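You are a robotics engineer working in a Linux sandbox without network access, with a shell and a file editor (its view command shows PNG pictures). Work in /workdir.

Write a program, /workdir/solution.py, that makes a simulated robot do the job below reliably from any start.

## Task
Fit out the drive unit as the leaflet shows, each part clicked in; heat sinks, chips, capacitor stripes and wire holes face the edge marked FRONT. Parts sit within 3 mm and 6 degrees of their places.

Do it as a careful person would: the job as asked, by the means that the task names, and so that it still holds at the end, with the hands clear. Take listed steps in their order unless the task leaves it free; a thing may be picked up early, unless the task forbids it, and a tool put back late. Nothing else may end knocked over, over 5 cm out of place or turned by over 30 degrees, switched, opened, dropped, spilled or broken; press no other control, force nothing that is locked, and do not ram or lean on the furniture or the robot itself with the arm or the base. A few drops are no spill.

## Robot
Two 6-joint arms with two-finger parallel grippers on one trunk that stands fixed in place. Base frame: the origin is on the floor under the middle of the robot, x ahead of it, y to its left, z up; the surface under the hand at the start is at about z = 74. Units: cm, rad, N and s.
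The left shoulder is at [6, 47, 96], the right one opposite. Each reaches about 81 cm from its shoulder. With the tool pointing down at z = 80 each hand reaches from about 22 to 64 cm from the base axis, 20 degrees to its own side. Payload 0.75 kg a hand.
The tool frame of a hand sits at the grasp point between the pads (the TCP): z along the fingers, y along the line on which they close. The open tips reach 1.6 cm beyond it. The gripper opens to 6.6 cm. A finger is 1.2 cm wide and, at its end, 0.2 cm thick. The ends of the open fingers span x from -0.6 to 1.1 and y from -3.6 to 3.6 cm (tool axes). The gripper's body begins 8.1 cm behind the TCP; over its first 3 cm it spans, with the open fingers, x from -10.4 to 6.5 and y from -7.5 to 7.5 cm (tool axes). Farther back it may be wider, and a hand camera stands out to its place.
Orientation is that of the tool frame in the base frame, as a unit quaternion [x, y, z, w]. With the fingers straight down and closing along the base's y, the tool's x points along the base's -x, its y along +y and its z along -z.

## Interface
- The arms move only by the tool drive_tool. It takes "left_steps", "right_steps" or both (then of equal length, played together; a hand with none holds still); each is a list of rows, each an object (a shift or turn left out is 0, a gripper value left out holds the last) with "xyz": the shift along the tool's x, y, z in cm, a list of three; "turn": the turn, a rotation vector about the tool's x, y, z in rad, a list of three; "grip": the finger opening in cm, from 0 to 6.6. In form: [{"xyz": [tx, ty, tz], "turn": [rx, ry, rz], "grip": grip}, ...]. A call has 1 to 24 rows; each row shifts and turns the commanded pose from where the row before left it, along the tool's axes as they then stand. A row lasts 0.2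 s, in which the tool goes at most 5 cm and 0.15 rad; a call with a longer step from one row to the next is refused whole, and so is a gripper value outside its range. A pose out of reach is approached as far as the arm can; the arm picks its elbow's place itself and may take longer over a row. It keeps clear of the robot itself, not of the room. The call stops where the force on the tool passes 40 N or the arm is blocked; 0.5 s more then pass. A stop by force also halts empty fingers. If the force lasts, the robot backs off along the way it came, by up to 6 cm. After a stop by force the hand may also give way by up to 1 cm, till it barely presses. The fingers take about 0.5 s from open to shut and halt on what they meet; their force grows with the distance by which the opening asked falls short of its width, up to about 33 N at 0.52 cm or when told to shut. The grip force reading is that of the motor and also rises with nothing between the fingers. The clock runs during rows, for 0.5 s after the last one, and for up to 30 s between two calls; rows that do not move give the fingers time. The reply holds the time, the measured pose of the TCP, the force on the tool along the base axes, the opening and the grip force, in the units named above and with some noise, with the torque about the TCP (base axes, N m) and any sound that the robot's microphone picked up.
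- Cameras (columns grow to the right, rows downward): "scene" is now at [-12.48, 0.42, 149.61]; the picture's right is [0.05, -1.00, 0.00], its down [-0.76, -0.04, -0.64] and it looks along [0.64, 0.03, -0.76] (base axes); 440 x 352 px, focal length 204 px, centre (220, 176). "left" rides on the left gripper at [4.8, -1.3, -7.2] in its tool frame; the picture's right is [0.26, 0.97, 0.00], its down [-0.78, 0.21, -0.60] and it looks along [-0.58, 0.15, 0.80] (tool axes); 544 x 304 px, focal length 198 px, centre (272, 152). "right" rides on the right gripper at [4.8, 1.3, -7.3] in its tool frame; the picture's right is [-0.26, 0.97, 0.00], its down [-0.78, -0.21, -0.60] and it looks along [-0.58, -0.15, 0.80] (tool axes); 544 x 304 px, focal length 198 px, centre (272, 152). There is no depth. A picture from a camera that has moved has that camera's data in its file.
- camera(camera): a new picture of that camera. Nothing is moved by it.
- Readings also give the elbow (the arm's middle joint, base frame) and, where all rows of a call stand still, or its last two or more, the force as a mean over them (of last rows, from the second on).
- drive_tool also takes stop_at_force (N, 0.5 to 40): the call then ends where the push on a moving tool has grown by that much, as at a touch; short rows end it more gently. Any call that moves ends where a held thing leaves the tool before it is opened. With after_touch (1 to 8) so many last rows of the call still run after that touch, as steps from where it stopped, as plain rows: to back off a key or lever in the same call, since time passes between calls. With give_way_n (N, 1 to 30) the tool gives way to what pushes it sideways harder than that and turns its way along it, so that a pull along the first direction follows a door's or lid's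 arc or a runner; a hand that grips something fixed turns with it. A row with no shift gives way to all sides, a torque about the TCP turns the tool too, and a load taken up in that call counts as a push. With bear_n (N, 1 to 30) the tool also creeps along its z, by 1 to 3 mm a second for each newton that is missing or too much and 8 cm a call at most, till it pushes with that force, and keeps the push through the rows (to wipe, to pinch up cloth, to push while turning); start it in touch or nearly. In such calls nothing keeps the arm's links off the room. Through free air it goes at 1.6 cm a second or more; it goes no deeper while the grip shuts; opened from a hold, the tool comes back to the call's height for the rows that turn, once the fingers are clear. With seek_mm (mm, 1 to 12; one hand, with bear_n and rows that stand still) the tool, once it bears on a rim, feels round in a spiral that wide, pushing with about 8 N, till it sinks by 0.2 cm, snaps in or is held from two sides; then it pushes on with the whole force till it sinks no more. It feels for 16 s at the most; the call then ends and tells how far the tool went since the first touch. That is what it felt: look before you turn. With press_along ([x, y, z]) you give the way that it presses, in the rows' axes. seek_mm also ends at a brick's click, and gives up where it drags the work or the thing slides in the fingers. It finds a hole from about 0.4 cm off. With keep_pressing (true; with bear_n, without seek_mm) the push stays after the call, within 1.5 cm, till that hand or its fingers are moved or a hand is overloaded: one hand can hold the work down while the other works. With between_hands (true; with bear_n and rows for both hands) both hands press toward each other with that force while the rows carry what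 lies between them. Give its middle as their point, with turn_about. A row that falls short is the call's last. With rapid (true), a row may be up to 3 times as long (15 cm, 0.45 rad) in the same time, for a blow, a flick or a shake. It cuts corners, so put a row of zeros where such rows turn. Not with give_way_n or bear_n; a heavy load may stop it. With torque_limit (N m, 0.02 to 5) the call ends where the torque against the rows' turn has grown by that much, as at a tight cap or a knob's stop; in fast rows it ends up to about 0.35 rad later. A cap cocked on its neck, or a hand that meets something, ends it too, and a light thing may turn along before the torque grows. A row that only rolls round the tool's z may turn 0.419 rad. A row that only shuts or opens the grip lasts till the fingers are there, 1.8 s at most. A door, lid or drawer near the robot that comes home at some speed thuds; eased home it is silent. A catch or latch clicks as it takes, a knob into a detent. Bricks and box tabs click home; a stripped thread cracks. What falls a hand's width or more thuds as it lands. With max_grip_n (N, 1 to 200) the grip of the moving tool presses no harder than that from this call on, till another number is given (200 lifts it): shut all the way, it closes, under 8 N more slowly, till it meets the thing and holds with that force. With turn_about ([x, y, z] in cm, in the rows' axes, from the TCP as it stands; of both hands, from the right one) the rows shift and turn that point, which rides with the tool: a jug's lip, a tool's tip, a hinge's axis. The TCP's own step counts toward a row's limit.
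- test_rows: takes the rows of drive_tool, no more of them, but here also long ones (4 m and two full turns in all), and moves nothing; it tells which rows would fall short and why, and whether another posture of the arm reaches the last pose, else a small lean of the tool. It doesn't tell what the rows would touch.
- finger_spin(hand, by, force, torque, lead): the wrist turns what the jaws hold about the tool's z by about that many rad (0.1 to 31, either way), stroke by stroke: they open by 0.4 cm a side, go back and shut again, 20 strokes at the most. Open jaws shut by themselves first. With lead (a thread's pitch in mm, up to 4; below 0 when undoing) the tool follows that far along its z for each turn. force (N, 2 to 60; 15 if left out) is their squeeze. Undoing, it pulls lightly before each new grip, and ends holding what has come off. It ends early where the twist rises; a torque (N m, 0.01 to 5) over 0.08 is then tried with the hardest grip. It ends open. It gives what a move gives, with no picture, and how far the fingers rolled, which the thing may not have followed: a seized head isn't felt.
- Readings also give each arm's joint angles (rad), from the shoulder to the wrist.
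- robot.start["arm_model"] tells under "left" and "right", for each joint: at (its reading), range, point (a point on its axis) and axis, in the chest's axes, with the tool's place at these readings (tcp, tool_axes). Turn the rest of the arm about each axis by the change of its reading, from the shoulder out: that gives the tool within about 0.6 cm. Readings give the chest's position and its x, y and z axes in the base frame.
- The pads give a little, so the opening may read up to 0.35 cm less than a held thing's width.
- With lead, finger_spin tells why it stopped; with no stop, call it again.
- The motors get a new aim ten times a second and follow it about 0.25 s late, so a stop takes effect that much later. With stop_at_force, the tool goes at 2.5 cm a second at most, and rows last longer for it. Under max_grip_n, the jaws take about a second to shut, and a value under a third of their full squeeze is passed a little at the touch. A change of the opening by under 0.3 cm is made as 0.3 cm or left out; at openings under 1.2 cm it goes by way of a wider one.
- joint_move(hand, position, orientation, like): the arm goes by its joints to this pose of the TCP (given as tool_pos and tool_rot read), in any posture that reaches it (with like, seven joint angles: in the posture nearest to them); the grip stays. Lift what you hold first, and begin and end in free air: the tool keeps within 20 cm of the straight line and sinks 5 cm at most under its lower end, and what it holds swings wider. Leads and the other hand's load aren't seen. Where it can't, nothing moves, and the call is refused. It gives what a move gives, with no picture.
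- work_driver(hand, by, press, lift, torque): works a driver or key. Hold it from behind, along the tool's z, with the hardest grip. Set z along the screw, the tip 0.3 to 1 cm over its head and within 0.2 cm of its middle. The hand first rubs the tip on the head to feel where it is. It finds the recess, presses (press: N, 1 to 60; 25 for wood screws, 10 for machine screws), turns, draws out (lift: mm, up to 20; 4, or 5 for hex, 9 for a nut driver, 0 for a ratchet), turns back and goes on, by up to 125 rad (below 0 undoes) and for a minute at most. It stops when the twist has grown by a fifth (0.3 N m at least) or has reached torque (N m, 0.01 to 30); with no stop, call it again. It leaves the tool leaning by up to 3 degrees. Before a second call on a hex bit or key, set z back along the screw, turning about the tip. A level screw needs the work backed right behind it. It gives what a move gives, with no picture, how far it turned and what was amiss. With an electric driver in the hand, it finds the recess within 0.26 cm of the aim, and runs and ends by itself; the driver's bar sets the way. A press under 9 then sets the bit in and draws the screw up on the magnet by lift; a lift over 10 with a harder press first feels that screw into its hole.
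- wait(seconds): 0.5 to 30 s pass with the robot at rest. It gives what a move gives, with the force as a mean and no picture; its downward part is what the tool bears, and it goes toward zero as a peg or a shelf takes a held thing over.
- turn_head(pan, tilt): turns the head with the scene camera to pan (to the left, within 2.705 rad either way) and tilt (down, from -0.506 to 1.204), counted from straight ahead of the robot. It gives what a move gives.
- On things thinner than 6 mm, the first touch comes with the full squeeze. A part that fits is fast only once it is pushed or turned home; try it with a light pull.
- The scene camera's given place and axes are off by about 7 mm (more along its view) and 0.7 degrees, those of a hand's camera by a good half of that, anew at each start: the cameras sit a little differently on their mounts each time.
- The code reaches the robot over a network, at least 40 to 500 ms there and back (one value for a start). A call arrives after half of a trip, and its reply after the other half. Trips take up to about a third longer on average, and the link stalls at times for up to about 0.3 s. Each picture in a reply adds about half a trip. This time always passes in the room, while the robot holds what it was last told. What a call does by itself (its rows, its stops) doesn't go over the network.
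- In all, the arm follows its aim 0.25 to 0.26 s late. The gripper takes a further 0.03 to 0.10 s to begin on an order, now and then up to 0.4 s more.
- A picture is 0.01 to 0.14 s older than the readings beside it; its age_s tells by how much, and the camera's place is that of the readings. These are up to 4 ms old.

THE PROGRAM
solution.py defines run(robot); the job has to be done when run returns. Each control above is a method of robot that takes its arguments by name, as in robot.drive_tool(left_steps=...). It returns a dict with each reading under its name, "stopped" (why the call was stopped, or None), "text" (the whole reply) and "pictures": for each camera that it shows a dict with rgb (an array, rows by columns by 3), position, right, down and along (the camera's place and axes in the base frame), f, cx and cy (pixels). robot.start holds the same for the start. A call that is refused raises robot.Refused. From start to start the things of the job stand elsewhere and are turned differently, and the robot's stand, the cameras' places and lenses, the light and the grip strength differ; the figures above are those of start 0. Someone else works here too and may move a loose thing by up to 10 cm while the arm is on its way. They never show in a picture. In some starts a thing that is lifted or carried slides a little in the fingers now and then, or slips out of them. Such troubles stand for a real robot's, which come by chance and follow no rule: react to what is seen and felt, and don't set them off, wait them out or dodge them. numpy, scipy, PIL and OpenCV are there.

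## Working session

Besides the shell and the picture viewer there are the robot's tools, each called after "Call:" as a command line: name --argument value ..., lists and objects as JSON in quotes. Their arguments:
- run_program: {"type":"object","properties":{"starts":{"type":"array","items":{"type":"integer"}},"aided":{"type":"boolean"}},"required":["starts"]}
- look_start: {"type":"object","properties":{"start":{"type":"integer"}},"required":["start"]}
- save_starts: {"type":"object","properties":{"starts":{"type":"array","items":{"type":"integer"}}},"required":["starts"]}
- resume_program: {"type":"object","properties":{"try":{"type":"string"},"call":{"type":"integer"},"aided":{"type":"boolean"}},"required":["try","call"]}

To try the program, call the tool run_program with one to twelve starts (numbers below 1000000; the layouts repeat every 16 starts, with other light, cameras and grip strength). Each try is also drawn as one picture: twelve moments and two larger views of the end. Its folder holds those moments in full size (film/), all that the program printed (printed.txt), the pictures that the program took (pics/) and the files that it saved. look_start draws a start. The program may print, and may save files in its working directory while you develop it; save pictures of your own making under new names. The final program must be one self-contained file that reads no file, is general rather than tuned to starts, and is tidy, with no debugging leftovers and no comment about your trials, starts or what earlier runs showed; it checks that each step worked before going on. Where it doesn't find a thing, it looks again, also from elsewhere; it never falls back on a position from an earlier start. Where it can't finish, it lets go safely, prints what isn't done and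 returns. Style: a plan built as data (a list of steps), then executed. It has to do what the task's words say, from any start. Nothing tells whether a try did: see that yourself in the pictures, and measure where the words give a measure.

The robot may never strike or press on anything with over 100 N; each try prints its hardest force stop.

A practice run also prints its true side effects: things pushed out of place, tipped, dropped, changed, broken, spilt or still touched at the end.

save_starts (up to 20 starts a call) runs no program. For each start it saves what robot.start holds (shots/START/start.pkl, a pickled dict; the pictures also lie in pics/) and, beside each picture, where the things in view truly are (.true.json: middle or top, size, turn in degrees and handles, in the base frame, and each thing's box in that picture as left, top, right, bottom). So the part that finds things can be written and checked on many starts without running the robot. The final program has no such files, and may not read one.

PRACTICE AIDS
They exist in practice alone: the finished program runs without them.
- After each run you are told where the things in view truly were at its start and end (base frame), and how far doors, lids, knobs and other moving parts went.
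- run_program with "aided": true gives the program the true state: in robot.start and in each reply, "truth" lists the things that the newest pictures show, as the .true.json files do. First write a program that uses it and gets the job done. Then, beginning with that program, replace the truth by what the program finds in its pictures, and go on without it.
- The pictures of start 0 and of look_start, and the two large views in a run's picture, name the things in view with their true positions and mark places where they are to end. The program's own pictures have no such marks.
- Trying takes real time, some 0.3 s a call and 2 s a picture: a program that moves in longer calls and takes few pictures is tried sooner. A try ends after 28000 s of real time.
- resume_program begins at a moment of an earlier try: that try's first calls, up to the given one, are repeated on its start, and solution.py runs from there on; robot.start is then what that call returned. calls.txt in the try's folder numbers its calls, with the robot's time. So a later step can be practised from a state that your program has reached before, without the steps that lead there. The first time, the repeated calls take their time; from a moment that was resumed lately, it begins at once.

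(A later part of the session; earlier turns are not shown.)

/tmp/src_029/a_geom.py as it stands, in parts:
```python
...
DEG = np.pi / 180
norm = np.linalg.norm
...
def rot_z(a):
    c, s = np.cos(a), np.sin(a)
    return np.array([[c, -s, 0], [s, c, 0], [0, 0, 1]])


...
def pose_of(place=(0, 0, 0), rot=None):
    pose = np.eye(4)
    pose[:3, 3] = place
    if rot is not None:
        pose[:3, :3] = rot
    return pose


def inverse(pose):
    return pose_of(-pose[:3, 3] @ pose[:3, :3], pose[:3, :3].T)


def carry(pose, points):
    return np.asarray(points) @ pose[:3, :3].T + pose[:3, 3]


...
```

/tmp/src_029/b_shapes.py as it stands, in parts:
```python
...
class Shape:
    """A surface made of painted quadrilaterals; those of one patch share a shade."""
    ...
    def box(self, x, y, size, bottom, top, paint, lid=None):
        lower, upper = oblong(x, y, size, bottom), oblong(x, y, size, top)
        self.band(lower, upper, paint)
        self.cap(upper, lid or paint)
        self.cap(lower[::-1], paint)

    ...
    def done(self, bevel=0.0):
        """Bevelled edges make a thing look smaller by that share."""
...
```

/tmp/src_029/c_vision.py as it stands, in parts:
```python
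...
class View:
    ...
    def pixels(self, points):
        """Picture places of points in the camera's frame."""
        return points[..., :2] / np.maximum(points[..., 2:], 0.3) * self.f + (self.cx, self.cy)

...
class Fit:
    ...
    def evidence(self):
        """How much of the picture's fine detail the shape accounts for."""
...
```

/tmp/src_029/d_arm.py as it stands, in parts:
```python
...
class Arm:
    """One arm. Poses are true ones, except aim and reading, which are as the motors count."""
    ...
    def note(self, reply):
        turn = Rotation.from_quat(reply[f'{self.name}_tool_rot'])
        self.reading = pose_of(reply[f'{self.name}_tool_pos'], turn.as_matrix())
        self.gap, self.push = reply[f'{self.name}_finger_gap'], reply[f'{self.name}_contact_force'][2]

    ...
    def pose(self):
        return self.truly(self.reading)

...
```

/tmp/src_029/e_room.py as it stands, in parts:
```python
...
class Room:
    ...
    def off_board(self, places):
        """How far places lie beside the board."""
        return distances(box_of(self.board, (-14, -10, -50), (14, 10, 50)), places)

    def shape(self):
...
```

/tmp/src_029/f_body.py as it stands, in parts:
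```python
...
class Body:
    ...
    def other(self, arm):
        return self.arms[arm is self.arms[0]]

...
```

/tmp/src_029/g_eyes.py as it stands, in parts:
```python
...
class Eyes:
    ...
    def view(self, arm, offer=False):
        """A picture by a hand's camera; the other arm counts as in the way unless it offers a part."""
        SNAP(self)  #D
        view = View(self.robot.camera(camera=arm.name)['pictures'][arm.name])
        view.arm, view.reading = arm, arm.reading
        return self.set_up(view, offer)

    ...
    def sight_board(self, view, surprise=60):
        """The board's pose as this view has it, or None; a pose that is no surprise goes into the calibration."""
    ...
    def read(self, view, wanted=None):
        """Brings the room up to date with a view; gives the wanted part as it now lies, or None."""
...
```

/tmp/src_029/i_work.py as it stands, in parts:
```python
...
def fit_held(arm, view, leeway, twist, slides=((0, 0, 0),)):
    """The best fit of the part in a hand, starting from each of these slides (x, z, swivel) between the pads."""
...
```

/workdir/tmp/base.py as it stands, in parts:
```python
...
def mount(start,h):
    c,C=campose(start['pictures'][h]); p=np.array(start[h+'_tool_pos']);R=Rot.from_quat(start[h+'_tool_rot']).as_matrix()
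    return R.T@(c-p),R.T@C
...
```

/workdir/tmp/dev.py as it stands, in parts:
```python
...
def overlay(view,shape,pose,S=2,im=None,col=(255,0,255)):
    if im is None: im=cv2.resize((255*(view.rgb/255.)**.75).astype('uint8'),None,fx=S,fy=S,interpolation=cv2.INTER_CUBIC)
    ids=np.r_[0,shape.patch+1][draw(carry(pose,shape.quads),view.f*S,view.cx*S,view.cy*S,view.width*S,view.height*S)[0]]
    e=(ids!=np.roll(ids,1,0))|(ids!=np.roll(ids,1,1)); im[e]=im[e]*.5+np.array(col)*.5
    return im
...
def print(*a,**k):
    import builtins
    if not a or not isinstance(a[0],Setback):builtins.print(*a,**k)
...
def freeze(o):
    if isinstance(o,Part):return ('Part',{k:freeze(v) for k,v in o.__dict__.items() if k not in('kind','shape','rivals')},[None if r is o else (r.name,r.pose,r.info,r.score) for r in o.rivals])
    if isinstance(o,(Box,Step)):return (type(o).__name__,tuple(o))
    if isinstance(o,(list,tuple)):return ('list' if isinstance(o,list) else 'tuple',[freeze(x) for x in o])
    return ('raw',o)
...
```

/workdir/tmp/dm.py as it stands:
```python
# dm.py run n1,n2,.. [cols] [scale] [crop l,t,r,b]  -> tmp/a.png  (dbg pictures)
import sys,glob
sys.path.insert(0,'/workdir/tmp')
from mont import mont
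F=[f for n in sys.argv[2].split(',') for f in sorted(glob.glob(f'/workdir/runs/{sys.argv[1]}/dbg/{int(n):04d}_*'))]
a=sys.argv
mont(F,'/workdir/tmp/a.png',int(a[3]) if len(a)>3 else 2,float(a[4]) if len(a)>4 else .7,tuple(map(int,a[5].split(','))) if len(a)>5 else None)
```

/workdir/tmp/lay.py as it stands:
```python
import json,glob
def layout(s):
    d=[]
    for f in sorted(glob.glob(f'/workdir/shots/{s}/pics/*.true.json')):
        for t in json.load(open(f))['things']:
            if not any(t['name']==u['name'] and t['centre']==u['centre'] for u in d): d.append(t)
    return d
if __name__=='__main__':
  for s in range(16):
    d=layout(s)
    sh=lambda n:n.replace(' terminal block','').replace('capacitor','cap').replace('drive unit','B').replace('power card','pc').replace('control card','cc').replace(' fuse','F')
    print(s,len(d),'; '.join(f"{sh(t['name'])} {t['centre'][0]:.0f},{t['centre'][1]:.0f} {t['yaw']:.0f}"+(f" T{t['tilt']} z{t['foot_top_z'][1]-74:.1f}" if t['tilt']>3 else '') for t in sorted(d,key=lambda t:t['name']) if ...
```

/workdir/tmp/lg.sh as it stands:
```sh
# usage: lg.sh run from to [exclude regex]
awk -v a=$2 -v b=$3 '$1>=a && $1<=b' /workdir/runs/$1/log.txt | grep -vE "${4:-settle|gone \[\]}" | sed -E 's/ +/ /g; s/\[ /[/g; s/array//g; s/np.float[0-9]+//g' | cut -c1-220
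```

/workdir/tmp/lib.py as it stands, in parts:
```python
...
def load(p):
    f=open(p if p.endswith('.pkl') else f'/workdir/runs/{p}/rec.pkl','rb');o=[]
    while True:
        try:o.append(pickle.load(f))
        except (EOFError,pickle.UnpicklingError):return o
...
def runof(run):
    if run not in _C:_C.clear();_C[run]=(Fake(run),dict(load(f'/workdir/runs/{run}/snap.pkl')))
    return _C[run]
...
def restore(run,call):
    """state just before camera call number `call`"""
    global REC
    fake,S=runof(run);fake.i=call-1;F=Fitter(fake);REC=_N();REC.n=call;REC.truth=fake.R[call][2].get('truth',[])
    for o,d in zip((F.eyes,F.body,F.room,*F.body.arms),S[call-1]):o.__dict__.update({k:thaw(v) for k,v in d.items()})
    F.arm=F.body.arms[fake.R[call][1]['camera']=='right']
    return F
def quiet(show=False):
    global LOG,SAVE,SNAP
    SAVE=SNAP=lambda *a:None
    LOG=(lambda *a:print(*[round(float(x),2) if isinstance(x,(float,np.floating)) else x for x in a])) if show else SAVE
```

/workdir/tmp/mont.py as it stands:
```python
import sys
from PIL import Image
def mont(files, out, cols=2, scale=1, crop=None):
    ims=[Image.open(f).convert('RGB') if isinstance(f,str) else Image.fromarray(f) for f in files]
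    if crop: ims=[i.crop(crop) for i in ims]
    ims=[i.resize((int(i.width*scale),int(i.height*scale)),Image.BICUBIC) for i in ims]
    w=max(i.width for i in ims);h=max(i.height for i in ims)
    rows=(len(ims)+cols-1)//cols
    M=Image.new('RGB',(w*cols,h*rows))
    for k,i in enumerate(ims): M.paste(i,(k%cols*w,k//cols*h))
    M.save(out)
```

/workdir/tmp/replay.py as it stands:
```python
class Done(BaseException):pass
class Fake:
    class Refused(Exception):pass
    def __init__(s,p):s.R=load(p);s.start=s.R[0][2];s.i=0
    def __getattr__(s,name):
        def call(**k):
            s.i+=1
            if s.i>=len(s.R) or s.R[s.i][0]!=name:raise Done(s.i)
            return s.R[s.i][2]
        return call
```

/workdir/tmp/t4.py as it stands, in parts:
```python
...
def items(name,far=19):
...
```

```bash
cd /workdir && X='gone \[\]|cost|tray'; sh tmp/lg.sh 029_start117 226 264 "$X" | cut -c1-150; sh tmp/lg.sh 029_start117 307 317 "$X" | cut -c1-150; python3 - <<'E'
exec(open('/workdir/tmp/lib.py').read())
R=load('029_start117');A=Arm('right',R[0][2])
for n in list(range(228,246))+list(range(309,318)):
    r=R[n][2]
    print(n,R[n][0][:3],[(t['centre'],t['tilt']) for t in r.get('truth',[]) if t['name']=='control card'],r.get('right_tool_pos'),r.get('right_contact_force'),np.array(r.get('right_joint angles',[])))
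E
```

```text
226 337 hold firm 0.8 1869 loose 0.8 1897 [0.17 0.03 0.37 -0.26 -0.84 0.13]
226 337 move 0 1.19 0
229 348 hold firm 0.72 2171 loose 0.73 2201 [0.17 0.01 -0.1 0.25 -5.11 0.81]
229 348 board 0.75 8.32 [-0.01 -0. 0.14 0.27 0.01 -0.02]
229 348 settle [0.08 -0.02 -3.4 ] [0.1 0.04 0.3 ]
230 350 settle [-0.4 -0.07 -0.37] [0.54 0.14 0.26]
231 352 settle [-0.09 -0. 0.04] [0.11 -0.12 -0.16]
232 352 hold firm 0.8 2027 loose 0.82 1939 [0.46 0.01 -0.04 0.17 -8. 1.42]
232 352 board 0.75 11.36 [-0.03 0.13 0.19 0.21 0.03 -0.13]
232 352 settle [-0.2 0.07 -0.98] [1.86 0.85 1.2 ]
233 353 settle [-0.02 0.04 -0.12] [0.07 0.19 0.31]
233 353 over [0.04 0.03 1.82 0.25 -0.17 0.21]
234 354 press [0.04 -0.09 1.64] load 0.38 1.3 0.22
235 355 press [0.12 -0.1 1.56] load 1.6 1.6 0.22
236 356 press [0.01 -0.06 1.27] load 0.1 0.1 0.22
237 357 press [-0.1 -0.07 1.07] load 0.24 1.1 0.22
238 358 press [-0.05 -0.07 1.06] load 2.1 5.9 0.22
239 360 press [-0. -0.05 1.06] load 4.14 8.1 0.22
240 360 press [0.08 -0. 1.05] load 6.69 13.9 0.3
242 362 SEEN control card False [-0.06 0.05 1.06 0.02 0.31 -0.55] lean 37.22 [('true', ([-1.1, -0.5, 1. ]), -1.0, 4)]
242 362 HIGHER 0.0 -1.61
243 363 settle [-0.02 1.55 -0. ] [-0.08 -0.08 -0.02]
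244 364 settle [0.12 -0. 0.05] [-0.09 -0.05 -0.28]
245 365 settle [-0.09 -0.09 0.04] [0.29 -0.22 -0.41]
246 366 settle [-0.06 0.04 0.09] [0.01 0.18 -0.4 ]
248 368 press [0.1 0.03 1.05] load 1.93 2.7 0.22
249 369 press [0.12 0.03 1.04] load 3.3 3.3 0.22
250 370 press [0.1 0.02 1.04] load 2.7 2.7 0.22
251 371 press [0.07 0.01 1.02] load 4.52 5.7 0.22
252 372 press [0.01 -0.02 1.01] load 7.08 7.5 0.3
253 373 press [0.01 -0.03 1. ] load 10.4 10.4 0.45
254 374 press [0.03 -0.05 0.99] load 13.3 13.3 0.45
255 375 press [0.02 -0.08 0.96] load 15.7 15.7 0.45
256 376 press [0.07 -0.14 0.89] load 18.4 18.4 0.45
257 377 press [0.09 -0.17 0.86] load 20.1 20.1 0.45
258 378 press [0.12 -0.22 0.84] load 21.3 21.3 0.45
259 379 press [0.14 -0.24 0.82] load 24.6 24.6 0.45
260 380 press [0.18 -0.74 0.09] load 22.17 27.1 0.45
261 381 press [0.27 -0.76 0.07] load 26.02 28.0 0.45
262 382 press [0.26 -0.72 -0.13] load 28.23 29.3 0.45
264 384 SEEN control card False [0.59 0.29 -0.13 -0.7 0.66 -1.66] lean 37.3 [('true', ([-0.5, -0.2, 0.5]), -1.0, 15)]
307 443 hold firm 0.55 1474 loose 0.63 1630 [0.16 -0.02 -0.37 0.35 -3.99 0.28]
307 443 board 0.71 3.55 [0.05 0.01 0.03 0.21 -0.2 0.04]
307 443 settle [-0.22 0.18 -3.46] [2.68 0.29 1.62]
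308 446 settle [-0.25 0.11 0.02] [0.24 0.22 -0.05]
309 446 hold firm 0.7 1896 loose 0.73 2236 [-0.67 -0.05 -0.74 0.54 4.81 -0.42]
309 446 board 0.75 1.81 [0.03 0.04 0.03 0.04 -0.13 0.03]
309 446 settle [-0.24 0.2 -0.97] [0.82 1.19 -0.02]
310 448 settle [0.05 0.02 -0. ] [-0.09 0.04 -0.05]
310 448 over [0.03 -0.05 1.7 -0.1 -0.04 0. ]
311 448 press [-0.04 -0.29 1.65] load 1.56 5.0 0.22
312 450 press [-0. -0.13 1.62] load 3.24 4.8 0.22
313 450 press [0.07 0.11 1.53] load 4.47 5.5 0.22
314 452 press [-0. 0.29 1.47] load 6.4 6.4 0.3
315 453 press [-0.07 0.42 1.41] load 9.9 9.9 0.45
317 454 SEEN control card False [-0.72 -0.18 1.44 0.26 0.49 -0.22] lean 28.95 [('true', ([-0.9, -0.8, 1. ]), -1.0, 3)]
228 dri [([51.9, -13.9, 85.2], 1)] [51.44, -17.29, 86.23] [-5.6, -3.1, 1.8] [0.39 0.64 0.   1.39 0.66 1.   1.57]
229 cam [([51.9, -13.9, 85.2], 1)] None None []
230 dri [([52.4, -13.8, 82.2], 1)] [51.84, -17.2, 83.22] [0.6, -0.4, 2.4] [0.39 0.7  0.   1.39 0.69 0.95 1.52]
231 dri [([52.1, -13.9, 81.8], 1)] [51.55, -17.29, 82.8] [2.2, 1.0, 2.0] [0.39 0.71 0.   1.41 0.7  0.94 1.51]
232 cam [([52.0, -13.9, 81.7], 1)] None None []
233 dri [([52.0, -13.9, 81.0], 2)] [51.5, -17.31, 81.9] [-10.5, -5.4, 1.3] [0.38 0.74 0.   1.38 0.72 0.97 1.5 ]
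234 dri [([52.0, -13.9, 80.8], 3)] [51.51, -17.31, 81.72] [-3.7, -4.5, 3.3] [0.38 0.74 0.   1.38 0.72 0.97 1.5 ]
235 dri [([52.0, -13.9, 80.7], 2)] [51.58, -17.32, 81.65] [-1.4, -3.9, 3.6] [0.38 0.75 0.   1.38 0.72 0.97 1.5 ]
236 dri [([51.9, -13.9, 80.4], 3)] [51.48, -17.28, 81.36] [-5.9, -3.3, 2.1] [0.38 0.75 0.   1.38 0.72 0.97 1.5 ]
237 dri [([51.9, -13.9, 80.2], 3)] [51.39, -17.29, 81.16] [-4.8, -5.3, 3.1] [0.38 0.76 0.   1.38 0.72 0.97 1.5 ]
238 dri [([51.9, -13.8, 80.2], 3)] [51.43, -17.28, 81.15] [-2.3, -6.7, 7.9] [0.38 0.76 0.   1.38 0.72 0.97 1.5 ]
239 dri [([51.9, -13.8, 80.2], 3)] [51.47, -17.27, 81.15] [0.4, -5.4, 10.1] [0.38 0.76 0.   1.38 0.72 0.96 1.5 ]
240 dri [([52.0, -13.8, 80.2], 4)] [51.52, -17.23, 81.12] [3.6, -6.4, 15.9] [0.38 0.76 0.   1.38 0.73 0.96 1.5 ]
241 dri [([52.0, -13.8, 80.2], 4)] [51.49, -17.22, 81.12] [1.7, -1.2, 3.2] [0.38 0.76 0.   1.39 0.73 0.96 1.49]
242 cam [([52.0, -13.8, 80.2], 4)] None None []
243 dri [([52.0, -13.8, 80.1], 4)] [51.48, -17.17, 81.12] [2.4, 1.1, 0.1] [0.38 0.76 0.   1.39 0.74 0.96 1.49]
244 dri [([52.0, -13.8, 80.1], 4)] [51.35, -15.61, 81.07] [-9.2, -3.9, 2.2] [0.41 0.77 0.   1.36 0.73 0.94 1.53]
245 dri [([52.0, -13.8, 80.1], 4)] [51.55, -15.52, 81.08] [-8.2, -3.8, 1.8] [0.41 0.77 0.   1.35 0.73 0.94 1.53]
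309 cam [([52.1, -14.7, 81.5], 10)] None None []
310 dri [([51.8, -14.6, 80.6], 12)] [51.46, -16.44, 80.95] [2.1, 1.1, 2.9] [0.45 0.74 0.   1.35 0.53 0.92 1.71]
311 dri [([51.8, -14.6, 80.5], 12)] [51.47, -16.46, 80.9] [-3.0, -2.1, 7.0] [0.45 0.75 0.   1.35 0.53 0.92 1.71]
312 dri [([51.9, -14.4, 80.5], 10)] [51.49, -16.3, 80.86] [-6.1, -4.6, 6.8] [0.45 0.75 0.   1.35 0.53 0.91 1.71]
313 dri [([51.9, -14.3, 80.3], 7)] [51.54, -16.06, 80.77] [1.7, -1.6, 7.5] [0.45 0.75 0.   1.35 0.53 0.9  1.71]
314 dri [([51.8, -14.1, 80.2], 4)] [51.47, -15.88, 80.7] [-2.2, -1.7, 8.4] [0.45 0.75 0.   1.35 0.54 0.9  1.7 ]
315 dri [([51.8, -14.0, 80.1], 3)] [51.39, -15.75, 80.64] [-4.4, -1.0, 11.9] [0.46 0.75 0.   1.36 0.54 0.89 1.7 ]
316 dri [([51.7, -14.0, 80.2], 3)] [51.29, -15.7, 80.67] [-0.3, -0.8, 0.7] [0.46 0.75 0.   1.36 0.54 0.9  1.7 ]
317 cam [([51.7, -14.0, 80.2], 3)] None None []
```

```bash
cd /workdir && python3 tmp/dm.py 029_start117 216,226,229,232,270,309 3 1.2 300,0,800,420; python3 - <<'E'
exec(open('/workdir/tmp/lib.py').read())
quiet()
R=load('029_start117');F=restore('029_start117',229);A=F.body.arms[1]
for n in range(220,233):
    r=R[n][2]
    if 'time' in r:A.note(r)
    c=[t for t in r.get('truth',[]) if t['name']=='control card']
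    if c:print(n,carry(inverse(A.pose),np.array(c[0]['centre'])),c[0]['tilt'])
print(carry(A.hold,A.part.shape.middle),A.hold)
E
```

```text
220 [2.07 0.06 2.84] 8
221 [ 1.96 -0.09  2.98] 8
222 [1.9  0.05 2.98] 8
223 [1.94 0.04 3.01] 8
224 [1.92 0.15 3.08] 8
225 [1.92 0.14 3.05] 8
226 [1.92 0.14 3.05] 8
227 [2.14 0.1  3.36] 48
228 [ 1.48 -0.21  3.44] 1
229 [ 1.48 -0.21  3.44] 1
230 [ 1.53 -0.18  3.43] 1
231 [ 1.52 -0.2   3.42] 1
232 [ 1.46 -0.3   3.5 ] 1
[1.11 0.05 2.73] [[-0.81 -0.02  0.59 -0.42]
 [-0.03  1.   -0.    0.2 ]
 [-0.59 -0.02 -0.81  4.83]
 [ 0.    0.    0.    1.  ]]
```

View /workdir/tmp/a.png

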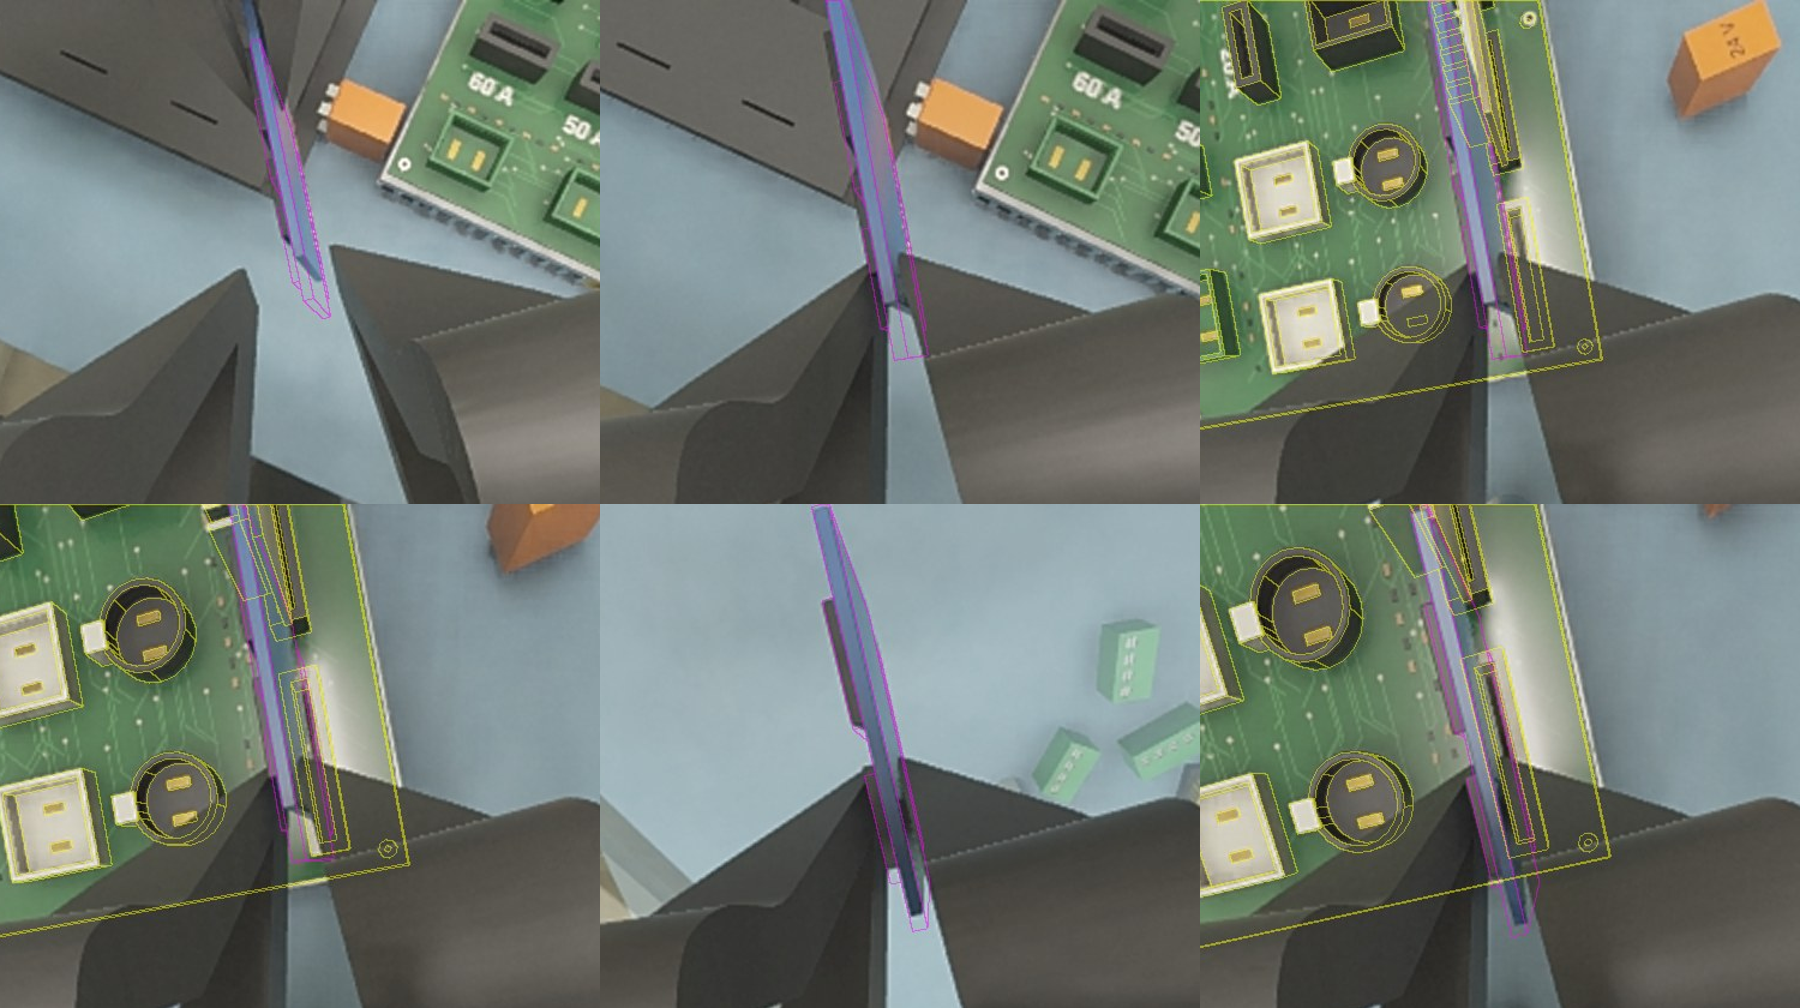

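```bash
cd /workdir && sed -n '/^class Sketch/,$p' src/c_vision.py
```

```text
class Sketch:
    """A shape drawn into a window of a view, with its shades matched to what the view shows."""

    def __init__(self, view, shape, pose, scale, window, trust=6.0):
        left, top, right, bottom = window
        width, height = right - left, bottom - top
        self.f, self.cx, self.cy = view.f / scale, view.cx / scale - left, view.cy / scale - top
        self.size = width, height
        self.fine = 3 if width * height < 16000 else 2
        part = np.s_[top * scale:bottom * scale, left * scale:right * scale]
        self.seen = shrink(view.rgb[part].astype('f'), scale)
        shares, self.near = self.shares(shape, pose)
        glossy = np.array([0] + [p == 'pcb' for p in shape.paints], 'f')
        outside, gloss = (shares @ np.c_[np.eye(len(glossy), 1, dtype='f'), glossy]).T.reshape(2, height, width)
        self.inside = 1 - outside
        self.free = 1 - grow((shrink(view.free[part], scale) < 0.99).astype('f'), 1)
        self.ground = np.zeros_like(self.seen)
        for area in (outside, gloss):
            if area.any():
                self.ground += area[..., None] * spread(self.seen, (grow(1 - area, 1) < 0.01) * self.free)
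        up = shape.normals @ (view.pose[2, :3] @ pose[:3, :3])
        guess = np.vstack([np.zeros(3), shape.colours * (0.58 + 0.42 * up.clip(-0.3, 1))[:, None]]).astype('f')
        solid = ((self.inside - gloss > 0.9) * self.free).ravel()
        gain = (solid @ self.seen.reshape(-1, 3).sum(1) + 3e3) / (solid @ (shares @ guess.sum(1)) + 3e3)
        painted = (1 - glossy)[:, None] * (np.arange(len(glossy)) > 0)[:, None]
        self.guess = guess * np.float32(np.clip(gain, 0.6, 1.5)) * painted
        self.colours = self.guess.copy()
        self.counts = (shares.T @ self.free.ravel())[:, None]
        for _ in range(3 if trust < np.inf else 0):
            miss = (self.seen - self.paint(shares)) * self.free[..., None]
            pull = shares.T @ miss.reshape(-1, 3) + trust * (self.guess - self.colours)
            self.colours += painted * pull / (self.counts + trust)
        self.drawn = self.paint(shares)
        self.drawn += (self.seen - self.drawn) * (1 - self.free[..., None])

    def shares(self, shape, pose):
        """How much of each pixel is ground and each patch; and each pixel's inverse depth."""
        (width, height), n = self.size, self.fine
        quads, patch = carry(pose, shape.quads), np.r_[0, shape.patch + 1]
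        faces, near = draw(quads, self.f * n, self.cx * n, self.cy * n, width * n, height * n)
        labels = patch.astype(np.int32)[faces.reshape(height, n, width, n).transpose(0, 2, 1, 3).ravel()]
        parts = (np.full(len(labels), 1 / n ** 2, 'f'), labels, np.arange(0, len(labels) + 1, n * n, dtype=np.int32))
        return sparse.csr_matrix(parts, shape=(width * height, len(shape.paints) + 1)), grow(near, 1)[1::n, 1::n]

    def paint(self, shares):
        return blur((shares @ self.colours).reshape(self.seen.shape) + self.ground, 0.55)

    def slopes(self, pose):
        """The telling pixels, their points on the shape and how their colours change with the pose."""
        self.model = detail(self.drawn)
        du, dv = (cv2.Sobel(self.model, -1, *d, ksize=1, scale=0.5) for d in ((1, 0), (0, 1)))
        near = grow(self.near, 1)
        near = np.where(near > 0, near, grow(near, 2))
        usable = (near > 0) & (grow(1 - self.free, 1) == 0) & (cv2.transform(du * du + dv * dv, np.ones((1, 3))) > 1.0)
        usable[:2] = usable[-2:] = usable[:, :2] = usable[:, -2:] = False
        v, u = np.nonzero(usable)
        thin = len(u) // 6000 + 1
        v, u = v[::thin], u[::thin]
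        rays = np.c_[(u + 0.5 - self.cx) / self.f, (v + 0.5 - self.cy) / self.f, np.ones(len(u))]
        points = carry(inverse(pose), rays / near[v, u, None])
        flows = [(pose[i, :3] - rays[:, i, None] * pose[2, :3]) * (self.f * near[v, u, None]) for i in (0, 1)]
        flow_u, flow_v = (np.hstack([flow, np.cross(points, flow)]).astype('f')[:, None] for flow in flows)
        return v, u, points, du[v, u, :, None] * flow_u + dv[v, u, :, None] * flow_v


class Fit:
    """The pose of a shape in a camera's frame, the information on it and how well the picture agrees (0 to 1)."""

    def __init__(self, view, shape, pose, scales, prior, expected=None):
        self.pose, self.info, self.match, self.sketch = pose, np.zeros((6, 6)), 0.0, None
        expected = pose if expected is None else expected
        for scale in scales:
            window = view.window(carry(self.pose, shape.corners), scale)
            if min(window[2:] - window[:2]) < 8:
                return
            self.sketch = Sketch(view, shape, self.pose, scale, window, 6.0 if scale == 1 else 20.0)
            self.improve(self.sketch, prior, expected)

    def improve(self, sketch, prior, expected):
        v, u, points, slopes = sketch.slopes(self.pose)
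        if len(u) < 12:
            self.match = 0.0
            return
        seen, wanted, flat = detail(sketch.seen), sketch.model[v, u], slopes.reshape(-1, 6)
        plot = np.zeros(sketch.free.shape, 'f')
        plot[v, u] = 1
        density = cv2.blur(plot, (5, 5))[v, u]
        for _ in range(5):
            p = carry(self.pose, points)
            places = p[:, :2] / p[:, 2:] * sketch.f + (sketch.cx - 0.5, sketch.cy - 0.5)
            found = cv2.remap(seen, places.astype('f')[None], None, cv2.INTER_LINEAR)[0]
            miss = found - wanted
            plot[v, u] = np.einsum('ij,ij->i', miss, miss)
            weight = 0.15 / (12 + cv2.blur(plot, (5, 5))[v, u] / density)
            weighted = flat * np.repeat(weight, 3)[:, None]
            self.info = (weighted.T @ flat).astype(float)
            pull = prior @ step_between(self.pose, expected) - weighted.T @ miss.ravel()
            self.pose = stepped(self.pose, np.linalg.solve(self.info + prior, pull))
        even = 1 / (150 + blur(cv2.transform(sketch.model ** 2, np.ones((1, 3))), 2.0)[v, u, None])
        self.match = float((even * found * wanted).sum() / np.sqrt((even * found ** 2).sum() * (even * wanted ** 2).sum() + 1e-9))

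    def evidence(self):
        """How much of the picture's fine detail the shape accounts for."""
        if self.sketch is None:
            return 0.0
        seen = detail(self.sketch.seen)
        plain, rest = (np.log(40 + (d * d).sum(2)) for d in (seen, seen - self.sketch.model))
        return float(((plain - rest) * (grow(self.sketch.inside, 3) > 0) * (1 - grow(1 - self.sketch.free, 2))).sum())


def slide(view, shape, pose, scale, reach, rolls=(0,)):
    """Turns a pose about the camera to where the shape, slid by up to reach pixels, agrees best."""
    best = (-np.inf, pose)
    pad = int(reach / scale) + 1
    for roll in rolls:
        middle = carry(pose, (shape.low + shape.high) / 2)
        rolled = pose_of(rot=rot_of(middle / norm(middle) * roll)) @ pose
        window = view.window(carry(rolled, shape.corners), scale, pad + 3)
        if min(window[2:] - window[:2]) < 8:
            continue
        sketch = Sketch(view, shape, rolled, scale, window, np.inf)
        free = 1 - grow(1 - sketch.free, 1)
        v, u = np.nonzero(sketch.inside * free)
        if len(u) < 5:
            continue
        seen, drawn = (d * (free / np.sqrt(blur((d * d).sum(2), 2.0) + 100))[..., None]
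                       for d in (detail(sketch.seen), detail(sketch.drawn)))
        drawn *= grow(sketch.inside, 2)[..., None]
        scores = cv2.matchTemplate(np.pad(seen, ((pad, pad), (pad, pad), (0, 0))), drawn, cv2.TM_CCORR)
        scores /= (drawn ** 2).sum() + 1e-6
        _, score, _, at = cv2.minMaxLoc(scores)
        if score > best[0]:
            a = np.array([u.mean() + 0.5 - sketch.cx, v.mean() + 0.5 - sketch.cy, sketch.f])
            b = a + (at[0] - pad, at[1] - pad, 0)
            best = (score, pose_of(rot=rot_of(np.cross(a, b) / norm(a) / norm(b))) @ rolled)
    return best
```

```bash
cd /workdir && cat > tmp/k10.py <<'E'
exec(open('/workdir/tmp/lib.py').read())
quiet()
D=[]
for run in sorted(glob.glob('runs/02[279]_*')):
    run=run[5:];fake,S=runof(run);seq=[];log=open(f'runs/{run}/log.txt').read()
    for n in sorted(S):
        if n+1>=len(fake.R) or n>520:continue
        F=restore(run,n+1);arm=F.arm;o=F.body.other(arm)
        if o.part and 'card' in o.part.name and not arm.part:
            v=F.eyes.view(arm,offer=True);v.arm=None;D.append(dict(run=run,n=n+1,what='offer',name=o.part.name,view=v.__dict__,giver={k:freeze(x) for k,x in o.__dict__.items()},truth=fake.R[n+1][2]['truth']))
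        if not arm.part or 'card' not in arm.part.name:continue
        T=fake.R[n+1][2]['truth'];p=arm.pose@arm.hold;m=carry(p,arm.part.shape.middle)
        c=[t for t in T if t['name']==arm.part.name and norm(t['centre']-m)<2.5];bd=[t for t in T if t['name']=='drive unit']
        v=F.eyes.view(arm);true=None
        if c and bd and p[2,2]>.98 and F.room.off_board(m)<0:
            Bs=F.eyes.sight_board(v)
            if Bs is not None:
                B=pose_of((*bd[0]['centre'][:2],74),rot_z(bd[0]['yaw']*DEG))@pose_of((0,-.2,0))
                true=carry(inverse(v.pose)@Bs@inverse(B),np.array(c[0]['centre'])-.07*Z),c[0]['tilt'],(inverse(v.pose)@Bs)[:3,:3]
        v.arm=v.fit=None
        D.append(dict(run=run,n=n+1,what='hold',name=arm.part.name,view=v.__dict__,arm={k:freeze(x) for k,x in arm.__dict__.items()},true=true))
pickle.dump(D,open('/tmp/cards.pkl','wb'));print(len(D))
E
time python3 tmp/k10.py
cat > tmp/k11.py <<'E'
exec(open('/workdir/tmp/lib.py').read())
quiet()
D=pickle.load(open('/tmp/cards.pkl','rb'))
def obj(c,d,f=lambda x:x):
    o=c.__new__(c);o.__dict__.update({k:f(v) for k,v in d.items()});return o
def err(d,arm,pose):
    m,t,R=d['true'];return np.r_[(m-carry(pose,arm.part.shape.middle))@R,np.degrees(np.arccos(min(1,pose[:3,2]@R[:,2]))),t]
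E
cat > tmp/k12.py <<'E'
exec(open('/workdir/tmp/k11.py').read())
for name in ('power card','control card'):
  E=[]
  for d in D:
    if d['what']=='hold' and d['true'] and d['name']==name:
        arm,v=obj(Arm,d['arm'],thaw),obj(View,d['view']);f=fit_held(arm,v,.4,.4);e=err(d,arm,f.pose);E.append(e)
        cam=inverse(f.pose)[:3,3]
        if abs(e[0])>.25 or abs(e[2])>.3 or abs(e[3]-e[4])>3:print(name,d['run'],d['n'],e,'cam',cam,'match %.2f'%f.match)
  E=np.array(E);print(len(E),np.median(E,0),np.percentile(np.abs(E),80,0))
E
python3 tmp/k12.py
```

```text
733
power card 022_start72 57 [-0.08 -0.06 -0.68  1.56  1.  ] cam [-6.48 -1.3  10.98] match 0.40
power card 029_start118 177 [0.01 0.21 0.03 0.77 5.  ] cam [-1.42 -1.95 13.44] match 0.83
power card 029_start118 182 [0.11 0.24 0.08 0.88 6.  ] cam [-1.46 -2.09 13.39] match 0.80
power card 029_start118 267 [ 0.27 -0.17 -0.19  0.52  3.  ] cam [-4.72  0.96 12.73] match 0.78
power card 029_start123 96 [ 0.03 -0.2  -0.35  0.26  1.  ] cam [ 4.03  0.93 12.83] match 0.64
power card 029_start123 98 [-0.05 -0.07 -0.38  0.82  2.  ] cam [ 4.08  0.97 12.86] match 0.60
222 [-0.02 -0.03 -0.02  0.53  1.  ] [0.11 0.11 0.1  0.97 1.  ]
control card 022_start66 249 [-0.12  0.03 -0.58  0.49  3.  ] cam [ 3.34  0.85 13.25] match 0.53
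control card 022_start66 251 [-0.11 -0.01 -0.55  1.35  3.  ] cam [ 3.46  0.96 13.21] match 0.59
control card 022_start72 183 [-0.04 -0.06  0.02  0.94  4.  ] cam [-9.76  1.02  7.96] match 0.84
control card 022_start74 233 [ 0.06 -0.03 -0.02  0.55  4.  ] cam [ 2.24  1.04 13.58] match 0.61
control card 027_start76 183 [-0.33 -0.13 -0.51  0.93  1.  ] cam [ 3.74  0.83 13.3 ] match 0.64
control card 027_start76 186 [-0.24 -0.06 -0.61  0.81  2.  ] cam [ 3.85  0.85 13.24] match 0.62
control card 027_start80 171 [-0.29 -0.07 -0.14  1.07  2.  ] cam [ 5.08  0.93 11.98] match 0.56
control card 027_start82 194 [-0.1  -0.15 -0.32  1.26  2.  ] cam [ 3.07  1.06 12.72] match 0.55
control card 027_start82 196 [-0.13 -0.01 -0.32  1.75  1.  ] cam [ 3.15  1.21 12.71] match 0.77
control card 027_start83 161 [ 0.1   0.06 -0.4   0.63  0.  ] cam [-7.4  -1.28  8.29] match 0.66
control card 029_start112 174 [-0.26 -0.08 -0.18  2.62  1.  ] cam [ 4.81  1.12 12.42] match 0.69
control card 029_start112 176 [-0.25 -0.11 -0.18  0.83  2.  ] cam [ 4.85  1.06 12.33] match 0.50
control card 029_start117 229 [-0.98 -0.18 -0.26  0.27  1.  ] cam [ 3.14  1.14 13.04] match 0.72
control card 029_start117 232 [-1.04 -0.26 -0.24  2.37  1.  ] cam [ 3.28  1.44 12.96] match 0.80
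control card 029_start117 272 [-0.23 -0.35 -0.43  3.64  4.  ] cam [ 1.22  1.08 12.21] match 0.52
control card 029_start117 274 [-0.19 -0.14 -0.38  2.97  6.  ] cam [ 1.4   0.72 12.31] match 0.75
control card 029_start117 307 [-0.28 -0.26 -0.5   3.09 10.  ] cam [ 0.98  1.   12.03] match 0.55
control card 029_start117 309 [-0.35 -0.27 -0.43  1.41 10.  ] cam [ 1.11  1.06 12.13] match 0.69
control card 029_start117 325 [-0.25 -0.27 -0.39  2.89  3.  ] cam [ 1.7   0.86 12.17] match 0.56
control card 029_start117 327 [-0.17 -0.12 -0.34  1.61  4.  ] cam [ 1.86  0.71 12.24] match 0.67
control card 029_start118 310 [-0.04 -0.22  0.05  0.35  4.  ] cam [ 1.33 -8.83  7.58] match 0.64
control card 029_start120 207 [ 0.26 -0.08 -0.08  1.21  2.  ] cam [-10.76   1.31   7.2 ] match 0.76
control card 029_start120 209 [ 0.29  0.01 -0.07  0.75  3.  ] cam [-10.73   1.37   7.28] match 0.69
control card 029_start120 355 [-0.08 -0.02 -0.22  0.51  4.  ] cam [-1.77 -1.46 13.7 ] match 0.71
87 [-0.04 -0.06 -0.14  0.77  1.  ] [0.17 0.18 0.26 1.6  3.  ]
real	1m13.443s
user	1m8.176s
sys	0m3.598s
```

```bash
cd /workdir && cat > tmp/k13.py <<'E'
exec(open('/workdir/tmp/k11.py').read())
I=[]
for key in sys.argv[1:]:
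  for d in D:
    if d['run'][9:]+':'+str(d['n'])==key:
        arm,v=obj(Arm,d['arm'],thaw),obj(View,d['view']);f=fit_held(arm,v,.4,.4)
        T=pose_of(d['true'][0]-carry(f.pose,arm.part.shape.middle))@f.pose
        T=f.pose@pose_of((inverse(f.pose)@T)[:3,3]*(1,0,1))
        px=v.pixels(carry(f.pose,arm.part.shape.corners));c=int(px[:,0].mean())*3
        raw=cv2.resize((255*(v.rgb/255.)**.75).astype('uint8'),None,fx=3,fy=3,interpolation=cv2.INTER_CUBIC)
        I.append(np.hstack([im[:720,c-90:c+90] for im in (raw,overlay(v,arm.part.shape,f.pose,3),overlay(v,arm.part.shape,T,3,col=(0,255,0)))]))
cv2.imwrite('tmp/a.png',np.hstack(I)[...,::-1])
E
python3 tmp/k13.py 66:251 76:183 83:161
```

```text
(no output)
```

View /workdir/tmp/a.png

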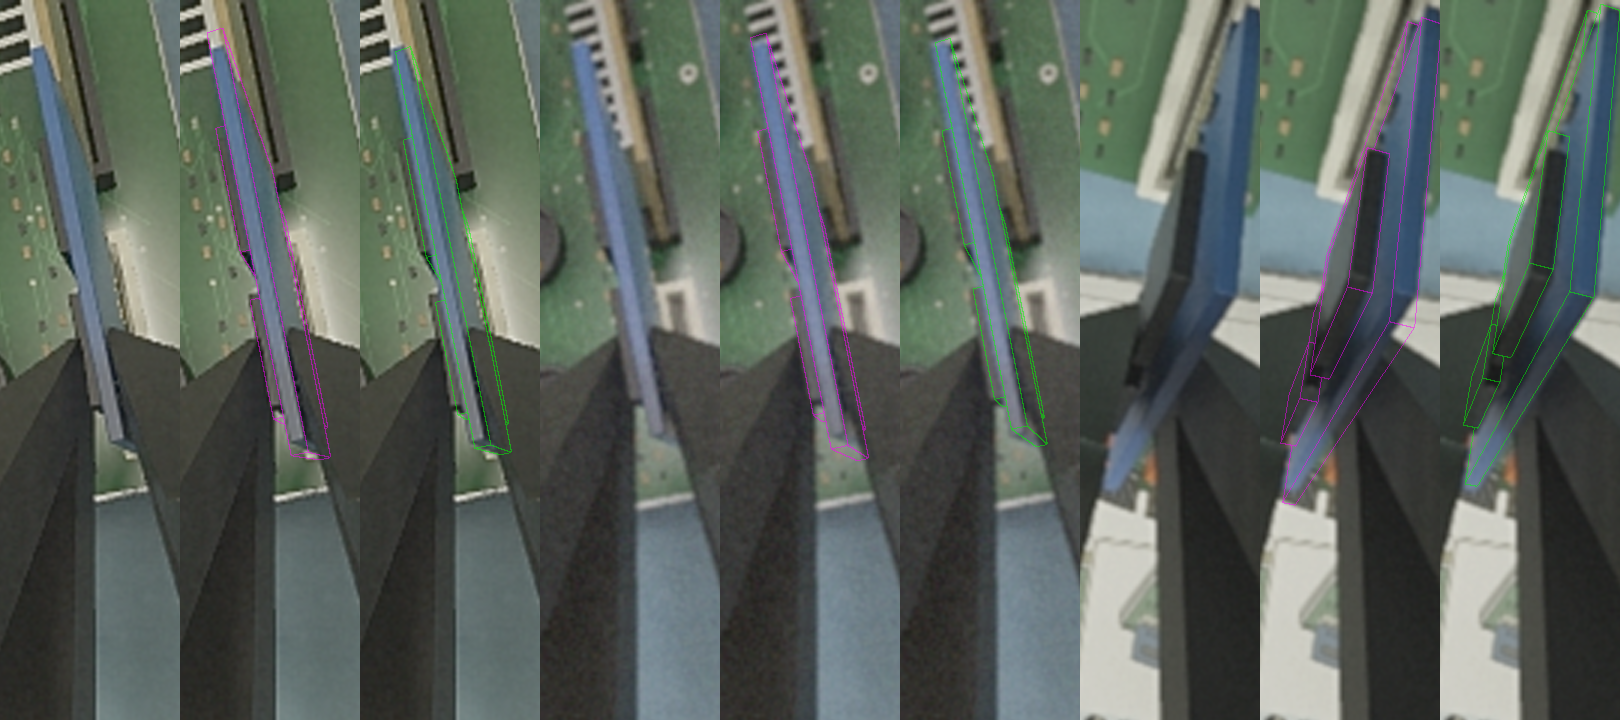

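```bash
cd /workdir && cat > tmp/k14.py <<'E'
exec(open('/workdir/tmp/k11.py').read())
def mk(t=.24,c=.28,x1=-1.25,w1=2.05,x2=1.5,w2=1.9,top=4.3,L=6.2,H=5.2):
    s=Shape();s.box(0,0,(L,t),1.0,H,'navy');s.box(0,0,(4.8,t),0,1,'navy')
    s.box(x1,-(t+c)/2,(w1,c),2.25,top,'black');s.box(x2,-(t+c)/2,(w2,c),3.3,top,'black');return s.done(.012)
C=[]
for d in D:
    if d['what']=='hold' and d['true'] and d['name']=='control card' and d['true'][1]<=3:
        arm,v=obj(Arm,d['arm'],thaw),obj(View,d['view']);f=fit_held(arm,v,.4,.4);e=err(d,arm,f.pose)
        arm.hold=arm.mount@f.pose@pose_of(e[:3]*(1,0,1));g=fit_held(arm,v,.4,.4);arm.hold=arm.mount@g.pose;C.append((arm,v,d))
        if norm(e[[0,2]])>.3:print(d['run'],d['n'],e[:3],round(f.evidence()),'%.2f'%f.match,'->',err(d,arm,g.pose)[:3],round(g.evidence()),'%.2f'%g.match)
def score(**k):
    s=mk(**k);R=[]
    for arm,v,d in C:
        arm.part.shape=s;g=fit_held(arm,v,1,.5);R.append([g.evidence(),g.match,*err(d,arm,g.pose)[:3]])
    return np.mean(R,0)
np.set_printoptions(precision=3)
print(score())
for k,vs in dict(t=(.22,.26,.28),c=(.24,.32),x1=(-1.35,-1.15),w1=(1.9,2.2),x2=(1.4,1.6),w2=(1.8,2.0),top=(4.2,4.4),L=(6.1,6.3)).items():
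    for x in vs:print(k,x,score(**{k:x}))
E
python3 tmp/k14.py
```

```text
022_start66 249 [-0.12  0.03 -0.58] 1526 0.53 -> [ 0.04  0.07 -0.02] 1687 0.61
022_start66 251 [-0.11 -0.01 -0.55] 1336 0.59 -> [ 0.01  0.04 -0.01] 1475 0.63
022_start75 171 [-0.11 -0.26 -0.3 ] 1484 0.68 -> [-0.07 -0.22 -0.09] 1377 0.68
027_start76 183 [-0.33 -0.13 -0.51] 1625 0.64 -> [-0.   -0.08 -0.05] 1769 0.67
027_start76 186 [-0.24 -0.06 -0.61] 1557 0.62 -> [ 0.01 -0.02 -0.07] 1638 0.71
027_start80 171 [-0.29 -0.07 -0.14] 1038 0.56 -> [-0.12  0.04 -0.01] 876 0.46
027_start82 194 [-0.1  -0.15 -0.32] 1816 0.55 -> [ 0.02 -0.12 -0.01] 1978 0.58
027_start82 196 [-0.13 -0.01 -0.32] 1923 0.77 -> [-0.02  0.01 -0.01] 2013 0.79
027_start83 161 [ 0.1   0.06 -0.4 ] 1775 0.66 -> [ 0.07  0.04 -0.1 ] 1785 0.65
029_start112 174 [-0.26 -0.08 -0.18] 1176 0.69 -> [-0.2  -0.06 -0.04] 1075 0.69
029_start112 176 [-0.25 -0.11 -0.18] 916 0.50 -> [-0.07  0.01 -0.03] 1008 0.47
029_start117 229 [-0.98 -0.18 -0.26] 2173 0.72 -> [ 0.04 -0.14 -0.03] 2760 0.82
029_start117 232 [-1.04 -0.26 -0.24] 2026 0.80 -> [-0.03 -0.22  0.02] 2177 0.78
029_start117 325 [-0.25 -0.27 -0.39] 1376 0.56 -> [-0.04 -0.24  0.01] 1362 0.54
[1992.74     0.701   -0.011   -0.069   -0.077]
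t 0.22 [2012.499    0.698   -0.011   -0.069   -0.144]
t 0.26 [1913.62     0.694   -0.017   -0.07    -0.022]
t 0.28 [1799.691    0.678   -0.03    -0.075    0.011]
c 0.24 [1870.227    0.691   -0.012   -0.082   -0.095]
c 0.32 [1995.235    0.702   -0.008   -0.061    0.005]
x1 -1.35 [1919.923    0.693   -0.029   -0.068   -0.09 ]
x1 -1.15 [2025.502    0.701   -0.003   -0.072   -0.06 ]
w1 1.9 [2005.534    0.703   -0.038   -0.072   -0.077]
w1 2.2 [1947.789    0.69     0.009   -0.067   -0.073]
x2 1.4 [1992.564    0.701   -0.028   -0.071   -0.085]
x2 1.6 [1972.751    0.697   -0.01    -0.069   -0.079]
w2 1.8 [1988.961    0.701   -0.015   -0.07    -0.077]
w2 2.0 [1990.677    0.7     -0.013   -0.069   -0.08 ]
top 4.2 [1935.413    0.694   -0.011   -0.069   -0.088]
top 4.4 [2034.217    0.706   -0.011   -0.069   -0.063]
L 6.1 [1955.293    0.7     -0.002   -0.057   -0.099]
L 6.3 [2020.744    0.702   -0.022   -0.081   -0.053]
```

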